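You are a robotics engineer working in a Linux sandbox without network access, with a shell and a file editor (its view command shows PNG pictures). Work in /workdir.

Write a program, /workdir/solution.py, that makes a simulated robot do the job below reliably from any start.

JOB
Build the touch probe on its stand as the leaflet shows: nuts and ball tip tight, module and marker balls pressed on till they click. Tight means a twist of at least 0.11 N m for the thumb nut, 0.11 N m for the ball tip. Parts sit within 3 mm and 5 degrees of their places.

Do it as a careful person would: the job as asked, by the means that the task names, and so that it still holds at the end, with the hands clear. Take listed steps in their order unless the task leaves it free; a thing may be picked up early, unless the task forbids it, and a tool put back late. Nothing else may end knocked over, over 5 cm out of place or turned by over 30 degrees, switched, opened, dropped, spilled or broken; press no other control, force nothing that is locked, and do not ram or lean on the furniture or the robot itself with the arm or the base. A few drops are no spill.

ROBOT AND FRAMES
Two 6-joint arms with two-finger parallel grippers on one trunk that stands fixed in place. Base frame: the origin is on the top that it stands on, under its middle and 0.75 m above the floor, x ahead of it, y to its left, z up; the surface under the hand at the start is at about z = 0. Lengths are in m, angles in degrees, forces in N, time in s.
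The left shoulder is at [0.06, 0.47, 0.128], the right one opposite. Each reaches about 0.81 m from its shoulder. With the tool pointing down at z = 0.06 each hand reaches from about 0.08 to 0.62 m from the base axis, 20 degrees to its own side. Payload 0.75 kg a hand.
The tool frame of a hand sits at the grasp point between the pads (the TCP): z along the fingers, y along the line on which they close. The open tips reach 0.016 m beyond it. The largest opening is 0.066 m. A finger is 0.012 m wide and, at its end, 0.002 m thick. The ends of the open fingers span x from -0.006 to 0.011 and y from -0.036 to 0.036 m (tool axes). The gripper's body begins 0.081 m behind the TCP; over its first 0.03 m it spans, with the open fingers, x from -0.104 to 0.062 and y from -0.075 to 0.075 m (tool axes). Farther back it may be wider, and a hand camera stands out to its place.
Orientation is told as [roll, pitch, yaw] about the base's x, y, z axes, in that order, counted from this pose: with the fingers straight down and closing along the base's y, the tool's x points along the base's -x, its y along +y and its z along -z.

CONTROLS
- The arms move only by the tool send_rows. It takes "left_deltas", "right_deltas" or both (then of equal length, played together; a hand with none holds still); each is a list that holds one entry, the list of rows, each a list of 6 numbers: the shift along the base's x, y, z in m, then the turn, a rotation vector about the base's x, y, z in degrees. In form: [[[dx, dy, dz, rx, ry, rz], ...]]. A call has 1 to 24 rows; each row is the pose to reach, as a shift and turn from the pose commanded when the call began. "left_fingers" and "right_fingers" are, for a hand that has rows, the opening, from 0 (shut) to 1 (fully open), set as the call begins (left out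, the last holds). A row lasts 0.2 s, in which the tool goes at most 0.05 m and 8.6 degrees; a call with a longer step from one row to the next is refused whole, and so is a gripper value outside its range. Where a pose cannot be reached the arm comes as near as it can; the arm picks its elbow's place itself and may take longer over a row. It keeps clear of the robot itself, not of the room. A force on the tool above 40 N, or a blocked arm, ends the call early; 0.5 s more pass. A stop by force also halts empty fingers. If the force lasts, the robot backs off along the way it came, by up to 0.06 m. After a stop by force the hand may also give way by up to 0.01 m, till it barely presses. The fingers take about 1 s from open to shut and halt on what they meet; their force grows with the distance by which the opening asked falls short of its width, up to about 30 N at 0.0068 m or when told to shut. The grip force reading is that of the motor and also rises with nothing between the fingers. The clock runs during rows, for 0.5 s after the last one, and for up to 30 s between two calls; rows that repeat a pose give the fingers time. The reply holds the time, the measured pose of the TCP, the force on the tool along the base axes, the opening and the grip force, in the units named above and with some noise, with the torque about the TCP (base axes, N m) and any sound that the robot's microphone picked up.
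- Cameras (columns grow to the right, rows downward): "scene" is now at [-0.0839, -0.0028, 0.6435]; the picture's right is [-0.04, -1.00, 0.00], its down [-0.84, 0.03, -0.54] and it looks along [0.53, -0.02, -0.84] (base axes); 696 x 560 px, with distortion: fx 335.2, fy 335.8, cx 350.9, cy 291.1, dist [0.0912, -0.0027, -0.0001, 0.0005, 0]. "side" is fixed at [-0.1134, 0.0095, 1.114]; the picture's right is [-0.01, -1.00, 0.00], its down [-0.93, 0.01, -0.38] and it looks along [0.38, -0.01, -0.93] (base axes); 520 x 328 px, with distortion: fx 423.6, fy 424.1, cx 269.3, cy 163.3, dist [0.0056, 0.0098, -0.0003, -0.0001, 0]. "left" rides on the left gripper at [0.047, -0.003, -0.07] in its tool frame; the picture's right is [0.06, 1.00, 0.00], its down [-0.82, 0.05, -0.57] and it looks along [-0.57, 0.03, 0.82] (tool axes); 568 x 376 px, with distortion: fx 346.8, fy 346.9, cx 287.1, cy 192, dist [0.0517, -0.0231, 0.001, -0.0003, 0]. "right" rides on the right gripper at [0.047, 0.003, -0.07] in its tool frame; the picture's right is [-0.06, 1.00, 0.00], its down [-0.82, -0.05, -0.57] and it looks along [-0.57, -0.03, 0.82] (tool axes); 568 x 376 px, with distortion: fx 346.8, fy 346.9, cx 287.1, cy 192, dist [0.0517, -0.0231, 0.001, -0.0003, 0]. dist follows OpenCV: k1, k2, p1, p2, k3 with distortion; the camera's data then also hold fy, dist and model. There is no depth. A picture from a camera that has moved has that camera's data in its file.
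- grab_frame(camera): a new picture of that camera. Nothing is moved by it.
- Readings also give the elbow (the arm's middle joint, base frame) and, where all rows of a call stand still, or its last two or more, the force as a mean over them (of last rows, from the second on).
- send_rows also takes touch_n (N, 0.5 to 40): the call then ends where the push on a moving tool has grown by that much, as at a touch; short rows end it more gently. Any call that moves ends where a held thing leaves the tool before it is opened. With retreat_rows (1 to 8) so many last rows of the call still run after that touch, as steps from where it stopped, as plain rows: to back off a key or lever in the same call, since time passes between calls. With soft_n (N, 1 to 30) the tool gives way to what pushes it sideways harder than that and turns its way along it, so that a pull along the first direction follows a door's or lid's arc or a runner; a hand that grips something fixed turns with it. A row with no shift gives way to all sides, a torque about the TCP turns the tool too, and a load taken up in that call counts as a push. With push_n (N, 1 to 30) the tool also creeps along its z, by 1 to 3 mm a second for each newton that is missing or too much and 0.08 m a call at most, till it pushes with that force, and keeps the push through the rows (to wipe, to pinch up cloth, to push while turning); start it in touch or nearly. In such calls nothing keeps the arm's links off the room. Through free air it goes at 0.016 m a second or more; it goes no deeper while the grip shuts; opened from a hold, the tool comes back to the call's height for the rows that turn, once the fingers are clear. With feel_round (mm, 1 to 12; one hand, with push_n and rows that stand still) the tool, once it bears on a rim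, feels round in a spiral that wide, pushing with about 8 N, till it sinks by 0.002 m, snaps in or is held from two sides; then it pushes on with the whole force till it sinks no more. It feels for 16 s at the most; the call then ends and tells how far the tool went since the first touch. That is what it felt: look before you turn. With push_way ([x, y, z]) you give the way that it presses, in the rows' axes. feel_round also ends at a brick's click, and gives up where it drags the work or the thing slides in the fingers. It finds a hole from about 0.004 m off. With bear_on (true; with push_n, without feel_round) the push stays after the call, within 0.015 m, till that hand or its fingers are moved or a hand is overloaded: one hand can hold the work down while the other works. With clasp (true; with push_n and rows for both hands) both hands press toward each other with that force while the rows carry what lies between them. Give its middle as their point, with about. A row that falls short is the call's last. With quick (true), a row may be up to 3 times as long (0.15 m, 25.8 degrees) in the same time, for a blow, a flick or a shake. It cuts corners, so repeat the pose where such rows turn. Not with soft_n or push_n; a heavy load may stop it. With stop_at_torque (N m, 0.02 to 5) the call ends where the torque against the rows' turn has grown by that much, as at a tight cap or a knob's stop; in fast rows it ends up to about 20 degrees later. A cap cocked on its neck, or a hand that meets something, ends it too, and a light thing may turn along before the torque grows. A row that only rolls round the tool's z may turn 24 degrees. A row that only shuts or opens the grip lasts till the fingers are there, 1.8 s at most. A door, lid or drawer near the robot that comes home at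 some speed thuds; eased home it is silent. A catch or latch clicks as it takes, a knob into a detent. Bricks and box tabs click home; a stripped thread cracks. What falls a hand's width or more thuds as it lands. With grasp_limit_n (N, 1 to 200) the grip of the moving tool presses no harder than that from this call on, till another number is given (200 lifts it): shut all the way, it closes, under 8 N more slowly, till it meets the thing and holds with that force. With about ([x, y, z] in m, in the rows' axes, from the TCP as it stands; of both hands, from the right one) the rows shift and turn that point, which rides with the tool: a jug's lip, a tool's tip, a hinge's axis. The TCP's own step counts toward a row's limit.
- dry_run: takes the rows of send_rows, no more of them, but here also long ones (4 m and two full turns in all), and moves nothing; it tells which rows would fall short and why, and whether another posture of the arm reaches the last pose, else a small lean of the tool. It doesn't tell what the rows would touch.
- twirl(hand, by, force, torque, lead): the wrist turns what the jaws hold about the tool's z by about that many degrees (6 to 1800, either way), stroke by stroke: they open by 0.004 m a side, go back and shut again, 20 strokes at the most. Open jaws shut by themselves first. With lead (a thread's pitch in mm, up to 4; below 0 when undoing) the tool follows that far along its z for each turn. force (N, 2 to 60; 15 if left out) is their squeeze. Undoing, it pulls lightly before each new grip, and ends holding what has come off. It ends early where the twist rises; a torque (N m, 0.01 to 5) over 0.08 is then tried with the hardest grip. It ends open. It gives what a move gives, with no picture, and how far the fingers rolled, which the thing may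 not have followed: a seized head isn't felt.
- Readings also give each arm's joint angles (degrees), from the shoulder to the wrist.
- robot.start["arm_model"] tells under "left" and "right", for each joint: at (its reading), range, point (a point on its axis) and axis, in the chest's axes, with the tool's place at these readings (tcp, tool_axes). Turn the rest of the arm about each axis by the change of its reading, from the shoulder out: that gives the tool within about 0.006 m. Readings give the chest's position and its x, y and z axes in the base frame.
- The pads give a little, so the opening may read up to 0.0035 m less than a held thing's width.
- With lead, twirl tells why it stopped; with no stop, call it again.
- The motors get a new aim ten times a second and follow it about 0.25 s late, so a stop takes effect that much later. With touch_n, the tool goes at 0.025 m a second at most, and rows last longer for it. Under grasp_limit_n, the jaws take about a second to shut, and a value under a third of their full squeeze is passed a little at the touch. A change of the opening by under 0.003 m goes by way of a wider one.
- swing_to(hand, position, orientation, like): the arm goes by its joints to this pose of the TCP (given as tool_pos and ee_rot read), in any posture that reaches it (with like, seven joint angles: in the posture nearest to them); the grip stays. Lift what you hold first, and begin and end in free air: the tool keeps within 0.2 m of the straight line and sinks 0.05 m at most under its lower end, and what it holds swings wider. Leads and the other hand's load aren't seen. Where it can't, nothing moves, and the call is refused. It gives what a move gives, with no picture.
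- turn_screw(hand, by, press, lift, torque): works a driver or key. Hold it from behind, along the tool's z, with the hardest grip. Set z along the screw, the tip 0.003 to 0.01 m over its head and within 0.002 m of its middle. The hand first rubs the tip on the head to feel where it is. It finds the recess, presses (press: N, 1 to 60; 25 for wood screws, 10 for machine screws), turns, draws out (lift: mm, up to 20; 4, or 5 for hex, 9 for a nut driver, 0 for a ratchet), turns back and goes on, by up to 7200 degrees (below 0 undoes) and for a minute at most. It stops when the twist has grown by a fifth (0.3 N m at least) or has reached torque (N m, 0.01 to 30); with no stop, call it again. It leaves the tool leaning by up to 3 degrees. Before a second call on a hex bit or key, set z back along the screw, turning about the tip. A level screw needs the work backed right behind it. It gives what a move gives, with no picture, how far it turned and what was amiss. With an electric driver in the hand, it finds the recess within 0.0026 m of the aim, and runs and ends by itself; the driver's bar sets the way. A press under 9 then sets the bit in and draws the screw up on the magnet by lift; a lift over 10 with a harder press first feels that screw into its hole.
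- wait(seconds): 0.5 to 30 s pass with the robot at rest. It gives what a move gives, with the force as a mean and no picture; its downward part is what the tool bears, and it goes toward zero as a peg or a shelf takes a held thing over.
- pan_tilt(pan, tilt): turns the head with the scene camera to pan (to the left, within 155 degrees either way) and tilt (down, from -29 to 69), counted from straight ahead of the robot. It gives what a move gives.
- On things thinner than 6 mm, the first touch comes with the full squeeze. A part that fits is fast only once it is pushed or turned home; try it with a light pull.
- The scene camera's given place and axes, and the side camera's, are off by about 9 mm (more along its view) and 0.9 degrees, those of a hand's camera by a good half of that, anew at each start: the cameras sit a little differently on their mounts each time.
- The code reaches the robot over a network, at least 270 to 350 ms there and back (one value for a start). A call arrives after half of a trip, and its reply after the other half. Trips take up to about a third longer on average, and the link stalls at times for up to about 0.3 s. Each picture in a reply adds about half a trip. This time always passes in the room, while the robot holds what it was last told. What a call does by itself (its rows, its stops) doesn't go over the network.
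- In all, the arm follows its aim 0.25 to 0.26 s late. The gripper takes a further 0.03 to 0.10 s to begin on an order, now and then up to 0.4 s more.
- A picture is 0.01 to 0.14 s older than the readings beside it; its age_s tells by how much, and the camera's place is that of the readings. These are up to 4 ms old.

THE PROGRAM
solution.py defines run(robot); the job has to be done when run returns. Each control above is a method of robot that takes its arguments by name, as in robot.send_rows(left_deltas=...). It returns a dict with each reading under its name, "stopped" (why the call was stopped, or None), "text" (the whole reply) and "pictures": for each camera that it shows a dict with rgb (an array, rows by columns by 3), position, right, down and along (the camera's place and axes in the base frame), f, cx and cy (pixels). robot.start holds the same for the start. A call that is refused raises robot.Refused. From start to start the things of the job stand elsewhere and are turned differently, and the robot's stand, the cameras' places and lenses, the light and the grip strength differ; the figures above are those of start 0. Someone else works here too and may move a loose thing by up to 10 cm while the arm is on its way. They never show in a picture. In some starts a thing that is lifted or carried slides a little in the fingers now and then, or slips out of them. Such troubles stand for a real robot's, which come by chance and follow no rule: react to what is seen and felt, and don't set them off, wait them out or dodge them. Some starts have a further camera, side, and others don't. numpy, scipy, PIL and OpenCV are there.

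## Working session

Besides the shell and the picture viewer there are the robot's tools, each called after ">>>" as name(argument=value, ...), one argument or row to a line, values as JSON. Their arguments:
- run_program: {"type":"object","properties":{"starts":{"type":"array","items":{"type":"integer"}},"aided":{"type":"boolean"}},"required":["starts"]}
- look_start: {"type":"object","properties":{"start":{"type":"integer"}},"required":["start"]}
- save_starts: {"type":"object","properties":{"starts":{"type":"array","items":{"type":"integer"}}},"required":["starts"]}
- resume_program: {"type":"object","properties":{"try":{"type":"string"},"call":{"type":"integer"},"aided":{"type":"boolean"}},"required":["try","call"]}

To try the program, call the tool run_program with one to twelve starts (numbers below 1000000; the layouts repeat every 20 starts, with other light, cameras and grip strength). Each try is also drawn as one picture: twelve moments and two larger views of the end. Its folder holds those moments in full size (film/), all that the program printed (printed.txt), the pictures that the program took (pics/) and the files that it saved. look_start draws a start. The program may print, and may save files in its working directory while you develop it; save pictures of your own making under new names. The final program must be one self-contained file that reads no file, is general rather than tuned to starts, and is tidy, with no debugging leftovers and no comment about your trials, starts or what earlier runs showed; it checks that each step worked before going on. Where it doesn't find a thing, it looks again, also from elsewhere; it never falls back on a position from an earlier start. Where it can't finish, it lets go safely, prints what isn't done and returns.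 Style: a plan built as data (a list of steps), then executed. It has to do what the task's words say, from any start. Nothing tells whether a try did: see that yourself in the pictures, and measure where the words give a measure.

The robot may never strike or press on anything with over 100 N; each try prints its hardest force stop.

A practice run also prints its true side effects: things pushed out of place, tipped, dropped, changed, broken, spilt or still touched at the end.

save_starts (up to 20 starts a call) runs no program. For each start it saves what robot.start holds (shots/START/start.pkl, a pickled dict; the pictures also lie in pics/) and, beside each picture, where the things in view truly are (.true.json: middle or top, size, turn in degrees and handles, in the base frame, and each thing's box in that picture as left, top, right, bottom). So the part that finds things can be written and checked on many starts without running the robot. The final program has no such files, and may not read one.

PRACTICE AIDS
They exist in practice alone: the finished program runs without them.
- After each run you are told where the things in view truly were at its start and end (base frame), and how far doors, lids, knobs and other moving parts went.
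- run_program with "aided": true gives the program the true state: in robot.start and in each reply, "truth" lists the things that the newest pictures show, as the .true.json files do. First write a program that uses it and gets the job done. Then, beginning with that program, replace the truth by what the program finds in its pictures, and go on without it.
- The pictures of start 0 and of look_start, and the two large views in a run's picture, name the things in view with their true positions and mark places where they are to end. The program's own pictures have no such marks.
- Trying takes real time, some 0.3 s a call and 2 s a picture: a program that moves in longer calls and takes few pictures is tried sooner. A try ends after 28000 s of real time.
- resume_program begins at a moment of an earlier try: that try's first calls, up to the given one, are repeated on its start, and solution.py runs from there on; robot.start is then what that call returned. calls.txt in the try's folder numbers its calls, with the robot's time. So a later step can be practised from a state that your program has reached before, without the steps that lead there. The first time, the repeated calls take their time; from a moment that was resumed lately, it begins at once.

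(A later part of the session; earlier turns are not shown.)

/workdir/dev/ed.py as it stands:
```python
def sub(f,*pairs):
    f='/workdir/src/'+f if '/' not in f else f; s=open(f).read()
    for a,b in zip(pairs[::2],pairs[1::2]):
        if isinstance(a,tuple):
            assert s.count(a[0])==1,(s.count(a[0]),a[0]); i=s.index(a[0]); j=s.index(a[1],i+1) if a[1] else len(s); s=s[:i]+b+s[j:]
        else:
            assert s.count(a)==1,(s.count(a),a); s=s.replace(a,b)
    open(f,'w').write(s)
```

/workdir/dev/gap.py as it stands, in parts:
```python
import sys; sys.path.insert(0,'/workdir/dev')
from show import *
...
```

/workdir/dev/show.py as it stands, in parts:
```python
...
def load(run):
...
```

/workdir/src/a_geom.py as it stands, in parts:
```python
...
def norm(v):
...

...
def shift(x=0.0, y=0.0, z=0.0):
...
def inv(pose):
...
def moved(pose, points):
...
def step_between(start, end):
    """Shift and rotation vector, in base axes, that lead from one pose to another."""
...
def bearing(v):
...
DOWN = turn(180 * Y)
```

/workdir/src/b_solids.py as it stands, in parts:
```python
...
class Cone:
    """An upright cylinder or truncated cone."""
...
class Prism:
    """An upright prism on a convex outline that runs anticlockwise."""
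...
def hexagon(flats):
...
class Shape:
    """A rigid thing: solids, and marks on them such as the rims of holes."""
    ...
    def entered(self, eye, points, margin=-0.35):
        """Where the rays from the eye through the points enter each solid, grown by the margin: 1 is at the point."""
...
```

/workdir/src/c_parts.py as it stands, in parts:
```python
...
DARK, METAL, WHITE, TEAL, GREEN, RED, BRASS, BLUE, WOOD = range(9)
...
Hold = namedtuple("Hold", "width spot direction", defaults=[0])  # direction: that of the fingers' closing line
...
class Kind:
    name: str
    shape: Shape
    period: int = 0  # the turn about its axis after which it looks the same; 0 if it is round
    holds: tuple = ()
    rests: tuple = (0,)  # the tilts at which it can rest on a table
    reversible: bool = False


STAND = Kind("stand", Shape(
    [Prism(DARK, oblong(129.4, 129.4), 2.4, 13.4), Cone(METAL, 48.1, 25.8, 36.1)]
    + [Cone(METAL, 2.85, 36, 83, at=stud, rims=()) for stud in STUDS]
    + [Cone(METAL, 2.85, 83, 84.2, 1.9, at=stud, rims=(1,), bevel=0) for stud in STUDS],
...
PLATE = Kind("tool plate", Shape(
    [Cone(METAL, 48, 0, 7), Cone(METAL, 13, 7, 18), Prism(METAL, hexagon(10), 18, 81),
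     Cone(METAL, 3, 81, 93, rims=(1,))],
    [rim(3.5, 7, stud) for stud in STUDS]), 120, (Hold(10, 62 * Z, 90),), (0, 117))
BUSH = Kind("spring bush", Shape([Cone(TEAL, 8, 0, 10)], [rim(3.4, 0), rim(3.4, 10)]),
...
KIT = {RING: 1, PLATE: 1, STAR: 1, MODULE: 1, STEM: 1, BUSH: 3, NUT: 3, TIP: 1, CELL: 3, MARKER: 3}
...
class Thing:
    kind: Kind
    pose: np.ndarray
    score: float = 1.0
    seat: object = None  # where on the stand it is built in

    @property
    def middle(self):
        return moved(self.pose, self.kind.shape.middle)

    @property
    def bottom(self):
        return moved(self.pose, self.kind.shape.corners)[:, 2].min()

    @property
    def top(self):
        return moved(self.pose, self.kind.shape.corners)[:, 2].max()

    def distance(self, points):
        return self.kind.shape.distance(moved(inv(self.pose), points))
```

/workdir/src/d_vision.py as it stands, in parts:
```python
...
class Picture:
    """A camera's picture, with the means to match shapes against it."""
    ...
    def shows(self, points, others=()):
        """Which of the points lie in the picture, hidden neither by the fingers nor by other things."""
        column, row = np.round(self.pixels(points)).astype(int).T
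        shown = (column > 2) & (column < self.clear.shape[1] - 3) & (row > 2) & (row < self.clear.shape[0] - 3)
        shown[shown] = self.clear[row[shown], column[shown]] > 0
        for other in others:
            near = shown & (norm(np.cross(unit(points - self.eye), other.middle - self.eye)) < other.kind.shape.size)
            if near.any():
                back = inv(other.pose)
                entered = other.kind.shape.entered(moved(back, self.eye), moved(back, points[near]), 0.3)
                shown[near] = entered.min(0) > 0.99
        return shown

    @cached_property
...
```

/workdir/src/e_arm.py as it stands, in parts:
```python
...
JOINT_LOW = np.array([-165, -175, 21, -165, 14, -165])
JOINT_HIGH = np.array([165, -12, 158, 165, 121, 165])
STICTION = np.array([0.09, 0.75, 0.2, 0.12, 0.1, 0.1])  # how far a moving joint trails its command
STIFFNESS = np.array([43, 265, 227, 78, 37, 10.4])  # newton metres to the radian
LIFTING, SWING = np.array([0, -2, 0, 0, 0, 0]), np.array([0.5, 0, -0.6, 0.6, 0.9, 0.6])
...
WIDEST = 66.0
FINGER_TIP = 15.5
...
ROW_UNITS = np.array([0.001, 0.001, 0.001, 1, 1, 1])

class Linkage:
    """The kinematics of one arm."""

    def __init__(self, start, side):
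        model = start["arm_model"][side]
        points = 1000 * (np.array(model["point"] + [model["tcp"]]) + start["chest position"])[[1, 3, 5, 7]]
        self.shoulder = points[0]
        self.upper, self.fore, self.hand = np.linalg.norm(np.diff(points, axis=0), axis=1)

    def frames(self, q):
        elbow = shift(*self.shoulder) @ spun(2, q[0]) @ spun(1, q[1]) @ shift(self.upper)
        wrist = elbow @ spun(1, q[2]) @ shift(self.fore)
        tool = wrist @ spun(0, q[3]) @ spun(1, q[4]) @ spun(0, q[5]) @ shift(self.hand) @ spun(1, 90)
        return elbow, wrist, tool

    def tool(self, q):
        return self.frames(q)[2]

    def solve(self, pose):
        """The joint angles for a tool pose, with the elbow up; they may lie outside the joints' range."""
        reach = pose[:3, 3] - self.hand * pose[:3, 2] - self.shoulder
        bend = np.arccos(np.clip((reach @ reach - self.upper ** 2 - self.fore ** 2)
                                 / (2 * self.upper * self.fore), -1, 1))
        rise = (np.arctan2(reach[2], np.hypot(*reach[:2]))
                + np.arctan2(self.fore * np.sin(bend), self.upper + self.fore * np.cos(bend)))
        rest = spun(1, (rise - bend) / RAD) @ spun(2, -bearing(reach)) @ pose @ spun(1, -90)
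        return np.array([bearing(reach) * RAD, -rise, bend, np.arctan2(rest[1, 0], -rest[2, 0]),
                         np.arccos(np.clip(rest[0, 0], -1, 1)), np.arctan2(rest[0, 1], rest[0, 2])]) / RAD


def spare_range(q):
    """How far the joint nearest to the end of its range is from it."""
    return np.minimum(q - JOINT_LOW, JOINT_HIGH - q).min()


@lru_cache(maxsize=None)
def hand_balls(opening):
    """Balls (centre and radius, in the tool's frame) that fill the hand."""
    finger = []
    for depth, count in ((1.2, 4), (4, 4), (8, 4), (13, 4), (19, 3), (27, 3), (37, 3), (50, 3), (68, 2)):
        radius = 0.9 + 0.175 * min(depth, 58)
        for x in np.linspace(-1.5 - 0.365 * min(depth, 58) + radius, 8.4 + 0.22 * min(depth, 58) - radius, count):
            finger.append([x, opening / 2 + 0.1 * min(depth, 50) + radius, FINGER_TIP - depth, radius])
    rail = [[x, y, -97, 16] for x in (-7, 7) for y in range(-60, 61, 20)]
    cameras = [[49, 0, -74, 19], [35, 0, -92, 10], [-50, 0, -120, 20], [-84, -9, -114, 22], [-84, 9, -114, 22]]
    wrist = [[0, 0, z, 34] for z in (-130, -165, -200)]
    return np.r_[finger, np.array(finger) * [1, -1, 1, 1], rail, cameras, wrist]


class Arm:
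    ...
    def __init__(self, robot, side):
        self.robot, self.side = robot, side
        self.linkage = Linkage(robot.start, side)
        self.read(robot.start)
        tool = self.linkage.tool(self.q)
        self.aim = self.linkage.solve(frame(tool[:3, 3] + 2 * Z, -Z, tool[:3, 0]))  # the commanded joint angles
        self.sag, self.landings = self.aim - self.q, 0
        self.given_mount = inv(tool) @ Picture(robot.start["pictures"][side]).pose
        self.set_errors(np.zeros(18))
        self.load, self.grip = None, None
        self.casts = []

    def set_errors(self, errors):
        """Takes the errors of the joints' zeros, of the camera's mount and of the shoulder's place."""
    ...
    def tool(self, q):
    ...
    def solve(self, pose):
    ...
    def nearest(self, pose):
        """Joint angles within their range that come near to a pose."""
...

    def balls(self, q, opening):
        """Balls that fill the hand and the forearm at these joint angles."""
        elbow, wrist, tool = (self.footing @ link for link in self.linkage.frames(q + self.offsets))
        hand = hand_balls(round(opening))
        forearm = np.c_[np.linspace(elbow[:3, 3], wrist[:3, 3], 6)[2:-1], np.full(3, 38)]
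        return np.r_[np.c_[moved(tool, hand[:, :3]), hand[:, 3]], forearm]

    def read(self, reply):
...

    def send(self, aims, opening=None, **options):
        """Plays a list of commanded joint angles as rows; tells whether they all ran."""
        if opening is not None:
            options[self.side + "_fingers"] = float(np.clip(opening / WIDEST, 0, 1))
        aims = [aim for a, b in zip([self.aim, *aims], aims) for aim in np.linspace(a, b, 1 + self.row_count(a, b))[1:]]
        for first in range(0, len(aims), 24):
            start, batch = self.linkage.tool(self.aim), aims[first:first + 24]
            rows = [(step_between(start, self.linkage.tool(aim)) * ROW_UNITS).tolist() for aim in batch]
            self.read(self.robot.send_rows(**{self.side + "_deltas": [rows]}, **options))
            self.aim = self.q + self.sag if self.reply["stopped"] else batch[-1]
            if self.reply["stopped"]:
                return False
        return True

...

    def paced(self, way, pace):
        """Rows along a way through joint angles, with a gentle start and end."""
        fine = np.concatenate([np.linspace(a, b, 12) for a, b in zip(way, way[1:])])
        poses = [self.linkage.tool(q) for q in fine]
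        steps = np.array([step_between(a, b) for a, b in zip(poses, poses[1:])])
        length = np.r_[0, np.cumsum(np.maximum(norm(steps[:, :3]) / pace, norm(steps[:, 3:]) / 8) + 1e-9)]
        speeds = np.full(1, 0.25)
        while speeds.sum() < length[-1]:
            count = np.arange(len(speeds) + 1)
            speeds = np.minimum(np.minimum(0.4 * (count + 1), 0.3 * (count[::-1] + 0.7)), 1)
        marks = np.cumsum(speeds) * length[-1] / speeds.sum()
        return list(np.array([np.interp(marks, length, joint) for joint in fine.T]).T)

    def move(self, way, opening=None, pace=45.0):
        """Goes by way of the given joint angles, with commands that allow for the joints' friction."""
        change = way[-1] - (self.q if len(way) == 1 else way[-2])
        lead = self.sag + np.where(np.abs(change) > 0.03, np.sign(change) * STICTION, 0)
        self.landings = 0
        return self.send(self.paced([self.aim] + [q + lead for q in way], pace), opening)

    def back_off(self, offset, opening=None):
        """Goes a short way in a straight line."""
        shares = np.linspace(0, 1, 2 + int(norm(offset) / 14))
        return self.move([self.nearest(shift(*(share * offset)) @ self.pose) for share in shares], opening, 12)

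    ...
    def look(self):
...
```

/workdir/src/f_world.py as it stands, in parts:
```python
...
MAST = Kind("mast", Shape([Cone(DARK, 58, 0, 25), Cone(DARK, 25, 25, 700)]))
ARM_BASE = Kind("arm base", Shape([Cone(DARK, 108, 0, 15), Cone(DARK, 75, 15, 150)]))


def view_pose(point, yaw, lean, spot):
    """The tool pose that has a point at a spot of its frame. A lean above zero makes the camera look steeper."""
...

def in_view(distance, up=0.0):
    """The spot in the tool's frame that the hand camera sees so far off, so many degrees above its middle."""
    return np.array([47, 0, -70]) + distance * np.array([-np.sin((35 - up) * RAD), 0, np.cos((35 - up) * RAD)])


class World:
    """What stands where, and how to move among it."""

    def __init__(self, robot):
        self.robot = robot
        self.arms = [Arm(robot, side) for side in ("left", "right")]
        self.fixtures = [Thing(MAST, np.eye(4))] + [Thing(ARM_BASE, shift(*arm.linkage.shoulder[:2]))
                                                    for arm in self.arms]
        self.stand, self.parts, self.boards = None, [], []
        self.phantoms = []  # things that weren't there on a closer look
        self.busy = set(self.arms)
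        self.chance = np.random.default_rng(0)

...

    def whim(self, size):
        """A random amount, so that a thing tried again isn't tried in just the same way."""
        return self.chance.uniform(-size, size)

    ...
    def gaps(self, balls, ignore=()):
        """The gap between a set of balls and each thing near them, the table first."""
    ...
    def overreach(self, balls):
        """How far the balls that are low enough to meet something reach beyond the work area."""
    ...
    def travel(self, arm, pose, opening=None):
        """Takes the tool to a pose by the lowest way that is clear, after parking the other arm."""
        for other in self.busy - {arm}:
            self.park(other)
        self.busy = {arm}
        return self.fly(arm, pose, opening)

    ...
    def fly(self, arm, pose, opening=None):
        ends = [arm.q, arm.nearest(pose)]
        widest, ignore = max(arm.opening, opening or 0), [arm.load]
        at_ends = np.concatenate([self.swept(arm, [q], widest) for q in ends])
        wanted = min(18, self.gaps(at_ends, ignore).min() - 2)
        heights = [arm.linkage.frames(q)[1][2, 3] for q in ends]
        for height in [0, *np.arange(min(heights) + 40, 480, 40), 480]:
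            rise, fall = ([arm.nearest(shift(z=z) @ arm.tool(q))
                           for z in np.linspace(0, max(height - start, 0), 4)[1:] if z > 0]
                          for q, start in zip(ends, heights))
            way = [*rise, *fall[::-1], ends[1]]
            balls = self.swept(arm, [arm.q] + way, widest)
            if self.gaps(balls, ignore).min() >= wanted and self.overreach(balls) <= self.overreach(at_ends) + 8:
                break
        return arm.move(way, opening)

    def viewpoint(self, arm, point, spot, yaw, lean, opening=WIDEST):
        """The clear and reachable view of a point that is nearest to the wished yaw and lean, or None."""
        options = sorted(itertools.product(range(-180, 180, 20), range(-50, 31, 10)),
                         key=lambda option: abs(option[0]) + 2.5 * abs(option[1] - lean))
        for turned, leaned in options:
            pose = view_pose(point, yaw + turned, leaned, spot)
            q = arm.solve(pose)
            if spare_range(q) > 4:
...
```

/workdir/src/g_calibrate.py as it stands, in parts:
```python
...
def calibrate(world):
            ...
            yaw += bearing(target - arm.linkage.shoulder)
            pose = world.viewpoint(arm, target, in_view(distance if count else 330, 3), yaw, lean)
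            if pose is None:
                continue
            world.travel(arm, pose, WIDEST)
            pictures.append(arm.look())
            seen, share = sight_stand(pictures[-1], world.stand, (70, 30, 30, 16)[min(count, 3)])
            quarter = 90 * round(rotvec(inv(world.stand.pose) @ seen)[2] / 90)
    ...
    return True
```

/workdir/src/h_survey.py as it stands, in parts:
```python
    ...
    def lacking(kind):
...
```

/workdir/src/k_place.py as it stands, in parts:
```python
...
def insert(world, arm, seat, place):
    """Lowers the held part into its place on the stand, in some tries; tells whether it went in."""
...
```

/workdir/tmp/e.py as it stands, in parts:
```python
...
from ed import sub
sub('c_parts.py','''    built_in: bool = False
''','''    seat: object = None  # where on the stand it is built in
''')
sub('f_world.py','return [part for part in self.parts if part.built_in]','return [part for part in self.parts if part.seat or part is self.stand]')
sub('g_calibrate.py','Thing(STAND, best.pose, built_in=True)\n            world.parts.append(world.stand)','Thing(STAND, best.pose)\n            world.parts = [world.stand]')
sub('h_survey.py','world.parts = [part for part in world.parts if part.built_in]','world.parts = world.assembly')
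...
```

```bash
cd /workdir && cp -r src tmp/src_024 && cat > tmp/e1.py <<'E'
import sys; sys.path.insert(0,'/workdir/dev')
from ed import sub
sub('c_parts.py',
'''Cone(METAL, 13, 7, 18), Prism(METAL, hexagon(10), 18, 81),
     Cone(METAL, 3, 81, 93, rims=(1,))],''','''Cone(METAL, 13, 7, 19), Prism(METAL, hexagon(10), 19, 82),
     Cone(METAL, 3, 82, 93, rims=(1,))],''',
'(Hold(10, 62 * Z, 90),), (0, 117))','(Hold(10, 46 * Z, 90), Hold(10, 62 * Z, 90)), (0, 117))',
'''    reversible: bool = False
''','''    reversible: bool = False

    @property
    def bulky(self):
        return self.shape.radius > 30
''',
'''        return self.kind.shape.distance(moved(inv(self.pose), points))
''','''        return self.kind.shape.distance(moved(inv(self.pose), points))

    def hides(self, eye, points, margin):
        back = inv(self.pose)
        return self.kind.shape.entered(moved(back, eye), moved(back, points), margin).min(0) < 0.99
''')
sub('d_vision.py',
('''                back = inv(other.pose)
''','''        return shown
'''),'''                shown[near] = ~other.hides(self.eye, points[near], 0.3)
''')
sub('e_arm.py',
'[165, -12, 158, 165, 121, 165]','[165, -12, 141, 165, 121, 165]',
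'''class Linkage:
''','''class Mishap(Exception):
    """A move was stopped, or the hand lost what it held."""


class Linkage:
''',
('''

def spare_range(q):''','''@lru_cache'''),'''
    def leeway(self, q):
        """About how many degrees the joints are from the end of their range or from the arm's own base."""
        spare = np.minimum(q - JOINT_LOW, JOINT_HIGH - q).min()
        if spare < 0:
            return spare
        point = self.tool(q)[:3, 3]
        return min(spare, (norm(point - np.r_[self.shoulder[:2], min(point[2], 100)]) - 134) / 3)


''',
('''        radius = 0.9 + 0.175''','''    rail ='''),'''        radius, inner = 0.9 + 0.175 * min(depth, 58), opening / 2 + 0.1 * min(depth, 50)
        back, front = -1.5 - 0.365 * min(depth, 58), 8.4 + 0.28 * min(depth, 58)
        for size, number in [(radius, count)] + [(2.5, 2)] * (radius > 3):
            finger += [[x, inner + size, FINGER_TIP - depth, size] for x in np.linspace(back + size, front - size, number)]
''',
'''    cameras = [[49, 0, -74, 19], [35, 0, -92, 10], [-50, 0, -120, 20], [-84, -9, -114, 22], [-84, 9, -114, 22]]
    wrist = [[0, 0, z, 34] for z in (-130, -165, -200)]
    return np.r_[finger, np.array(finger) * [1, -1, 1, 1], rail, cameras, wrist]
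''','''    camera = [[49, 0, -74, 19], [63, -14, -66, 9], [63, 14, -66, 9], [35, 0, -92, 10]]
    bracket = [[-50, 0, -120, 20], [-84, -9, -114, 22], [-84, 9, -114, 22]]
    wrist = [[0, 0, z, 34] for z in (-130, -165, -200)]
    return np.r_[finger, np.array(finger) * [1, -1, 1, 1], rail, camera, bracket, wrist]
''',
('''        tool = self.linkage.tool(self.q)
''','''        self.set_errors(np.zeros(18))'''),'''        self.sag, self.landings = SAG, 0
        self.aim, self.astray = self.q + SAG, True  # the commanded joint angles, and whether the robot's differ
        self.given_mount = inv(self.linkage.tool(self.q)) @ Picture(robot.start["pictures"][side]).pose
''',
'''STIFFNESS =''','''SAG = np.array([0, -0.8, -0.4, 0, 0, 0])  # how far the command has to lead a joint for the arm's weight
STIFFNESS =''',
('''    def send(self, aims''','''    def paced('''),'''    def renew_aim(self):
        """Tells the robot the commanded pose, from which it counts the rows."""
        pose, self.astray = self.linkage.tool(self.aim), False
        angles = Rotation.from_matrix((pose @ inv(DOWN))[:3, :3]).as_euler("xyz", degrees=True)
        try:
            self.read(self.robot.swing_to(hand=self.side, position=(pose[:3, 3] / 1000).tolist(),
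                                          orientation=angles.tolist(), like=self.reply[self.side + "_joint angles"]))
        except self.robot.Refused:
            self.astray = True

    def send(self, aims, opening=None, **options):
        """Plays a list of commanded joint angles as rows; tells whether they ran without the stop asked for."""
        fingers = {} if opening is None else {self.side + "_fingers": float(np.clip(opening / WIDEST, 0, 1))}
        while len(aims):
            if self.astray:
                self.renew_aim()
            aims = [q for a, b in zip([self.aim, *aims], aims) for q in np.linspace(a, b, 1 + self.row_count(a, b))[1:]]
            start, batch, aims = self.linkage.tool(self.aim), aims[:24], aims[24:]
            rows = [(step_between(start, self.linkage.tool(aim)) * ROW_UNITS).tolist() for aim in batch]
            self.read(self.robot.send_rows(**{self.side + "_deltas": [rows]}, **fingers, **options))
            stopped, self.aim = self.reply["stopped"], batch[-1]
            if stopped or "out of reach" in self.reply["text"]:
                self.aim, self.astray = self.q + self.sag, True
            if (self.load and not self.holding) or (stopped and not options):
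                raise Mishap
            if stopped:
                return False
        return True

    def row_count(self, start, end):
        if np.allclose(start[:5], end[:5]):
            return 1 + int(abs(end[5] - start[5]) / 23)
        step = step_between(self.linkage.tool(start), self.linkage.tool(end))
        return 1 + int(max(norm(step[:3]) / 45, max(norm(step[3:]), np.abs(end - start).max() / 2) / 8.2))

''',
'''    def balls(self, q, opening):''','''    @property
    def holding(self):
        return self.load is not None and self.opening > 3

    @property
    def yaw(self):
        """The way in which the hand camera looks."""
        return bearing(-self.pose[:3, 0])

    def balls(self, q, opening):''',
'''        return self.send(self.paced([self.aim] + [q + lead''','''        self.send(self.paced([self.aim] + [q + lead''',
'''        return self.move([self.nearest(shift(*(share''','''        self.move([self.nearest(shift(*(share''')
sub('f_world.py',
'''        self.busy = set(self.arms)
''','''        self.leads = []  # places round which to look for missing parts
        self.busy = set(self.arms)
''',
'''    def whim(self''','''    def lacking(self, kind):
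        return KIT[kind] - sum(part.kind is kind for part in self.parts)

    def lose(self, part):
        self.parts.remove(part)
        self.leads.append(part.middle)

    def host(self, seat):
        return next(part for part in self.assembly if part.kind is seat.host)

    def place(self, seat, height=0.0):
        return shift(z=height) @ self.host(seat).pose @ seat.pose

    def whim(self''',
'        return self.fly(arm, pose, opening)','        self.fly(arm, pose, opening)',
'        return arm.move(way, opening)','        arm.move(way, opening)',
('''    def viewpoint(''',None),'''    def viewpoint(self, arm, point, distance, yaw, lean, screens=()):
        """The reachable view of a point, past the screens, that is nearest to the wished yaw and lean, or None."""
        options = sorted(itertools.product(range(-180, 180, 20), range(-50, 31, 10)),
                         key=lambda option: abs(option[0]) + 2.5 * abs(option[1] - lean))
        for turned, leaned in options:
            pose = view_pose(point, yaw + turned, leaned, CAMERA + distance * LINE_OF_SIGHT)
            q = arm.solve(pose)
            if arm.linkage.leeway(q) > 4 and not any(one.hides(moved(pose, CAMERA), point[None], 7) for one in screens):
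                balls = arm.balls(q, WIDEST)
                if self.gaps(balls).min() > 14 and self.overreach(balls) <= self.overreach(np.r_[point, 10][None]):
                    return pose
        return self.viewpoint(arm, point, distance, yaw, lean) if screens else None

    def look_from(self, arm, pose):
        self.travel(arm, pose, WIDEST)
        return arm.look()

    def look_at(self, arm, point, distance, yaw, lean, screens=()):
        """A list that holds a picture of a point, or nothing if the arm has no view of it."""
        pose = self.viewpoint(arm, point, distance, yaw, lean, screens)
        return [] if pose is None else [self.look_from(arm, pose)]
''',
('''def in_view(''','''class World'''),'',
'''ARM_BASE = Kind("arm base", Shape([Cone(DARK, 108, 0, 15), Cone(DARK, 75, 15, 150)]))
''','''ARM_BASE = Kind("arm base", Shape([Cone(DARK, 108, 0, 15), Cone(DARK, 75, 15, 150)]))
CAMERA, LINE_OF_SIGHT = np.array([47, 0, -70]), np.array([-0.53, 0, 0.848])  # in the tool's frame
''')
sub('g_calibrate.py',
'''in_view(distance if count else 330, 3)''','''distance if count else 330''',
'''            world.travel(arm, pose, WIDEST)
            pictures.append(arm.look())
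''','''            pictures.append(world.look_from(arm, pose))
''')
E
python tmp/e1.py; python - <<'E'
import pickle
d=pickle.load(open('/workdir/runs/024_start58/data.pkl','rb'))
seen=set()
for l in d['log']:
    if l['what']=='call' and (l['r'].get('stopped') or 'reach' in l['r']['text']):
        k=(l['r'].get('stopped') or '')[20:60]+str('reach' in l['r']['text'])
        if k not in seen:
            seen.add(k); t=l['r']['text']; i=t.find('reach'); print(l['n'],l['r'].get('stopped'),'|',t[max(i-100,0):i+200] if i>0 else '', l['r']['left_opening'],l['r']['right_opening'])
print([k for k in l['r']] if 'r' in l else '')
for r in (43,49,54):
    d=pickle.load(open(f'/workdir/runs/024_start{r}/data.pkl','rb'))
    for l in d['log']:
        if l['what']=='call' and l['r'].get('stopped'): print(r,l['n'],l['r']['stopped'][:150],l['r']['left_opening'],l['r']['right_opening'],l['r'].get('heard'))
E
```

```text
273 stopped in row 1 (right hand): the held thing left the tool; the commanded pose is now the measured one |  0.0349 0.0
753 stopped in row 22 (right hand): the arm was blocked (arm near the robot's body); the commanded pose is now the measured one |  0.0178 0.0661
755 None | .4, -26.0, 0.0, 142.8, -11.4, 82.6, -25.3]
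right_elbow: [-0.0122, -0.498, 0.4246]
right hand out of reach, approached as far as the arm can: row 13 (row 13: the arm would meet the robot's body; short by 0.007 m and 0.0 degrees)
right joints allow a turn about the tool's z of: [0.0, -150.0]
chest pos 0.0178 0.0661
835 stopped in row 6 (right hand): the arm was blocked (arm near the robot's body); the commanded pose is now the measured one | .8, -27.7, 0.0, 144.6, -2.3, 83.7, -45.4]
right_elbow: [-0.0257, -0.4842, 0.4202]
right hand out of reach, approached as far as the arm can: row 6 (row 6: the arm would meet the robot's body; short by 0.006 m and 1.0 degrees)
right joints allow a turn about the tool's z of: [10.0, -90.0]
chest posit 0.0178 0.0343
['stopped', 'text', 't', 'left_tool_pos', 'left_ee_rot', 'left_ft_force', 'left_moment', 'left_opening', 'left_gripper_force', 'left_joint angles', 'left_elbow', 'right_tool_pos', 'right_ee_rot', 'right_ft_force', 'right_moment', 'right_opening', 'right_gripper_force', 'right_joint angles', 'right_elbow', "right joints allow a turn about the tool's z of", 'chest position', 'chest axes', 'head pan, tilt', 'stops so far', 'truth']
43 243 stopped in row 8 (left hand): the held thing left the tool; the commanded pose is now the measured one 0.0002 0.0282 None
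49 702 stopped in row 5 (right hand): the held thing left the tool; the commanded pose is now the measured one 0.0178 0.0191 None
49 773 stopped in row 5 (right hand): the held thing left the tool; the commanded pose is now the measured one 0.0178 0.0187 None
49 948 stopped in row 2 (right hand): the held thing left the tool; the commanded pose is now the measured one 0.0178 0.0 None
49 988 stopped in row 18 (right hand): the held thing left the tool; the commanded pose is now the measured one 0.0178 0.0 thud
54 233 stopped in row 10 (right hand): the held thing left the tool; the commanded pose is now the measured one 0.0442 0.0 None
54 406 stopped in row 9 (right hand): the held thing left the tool; the commanded pose is now the measured one 0.0442 0.0 None
```

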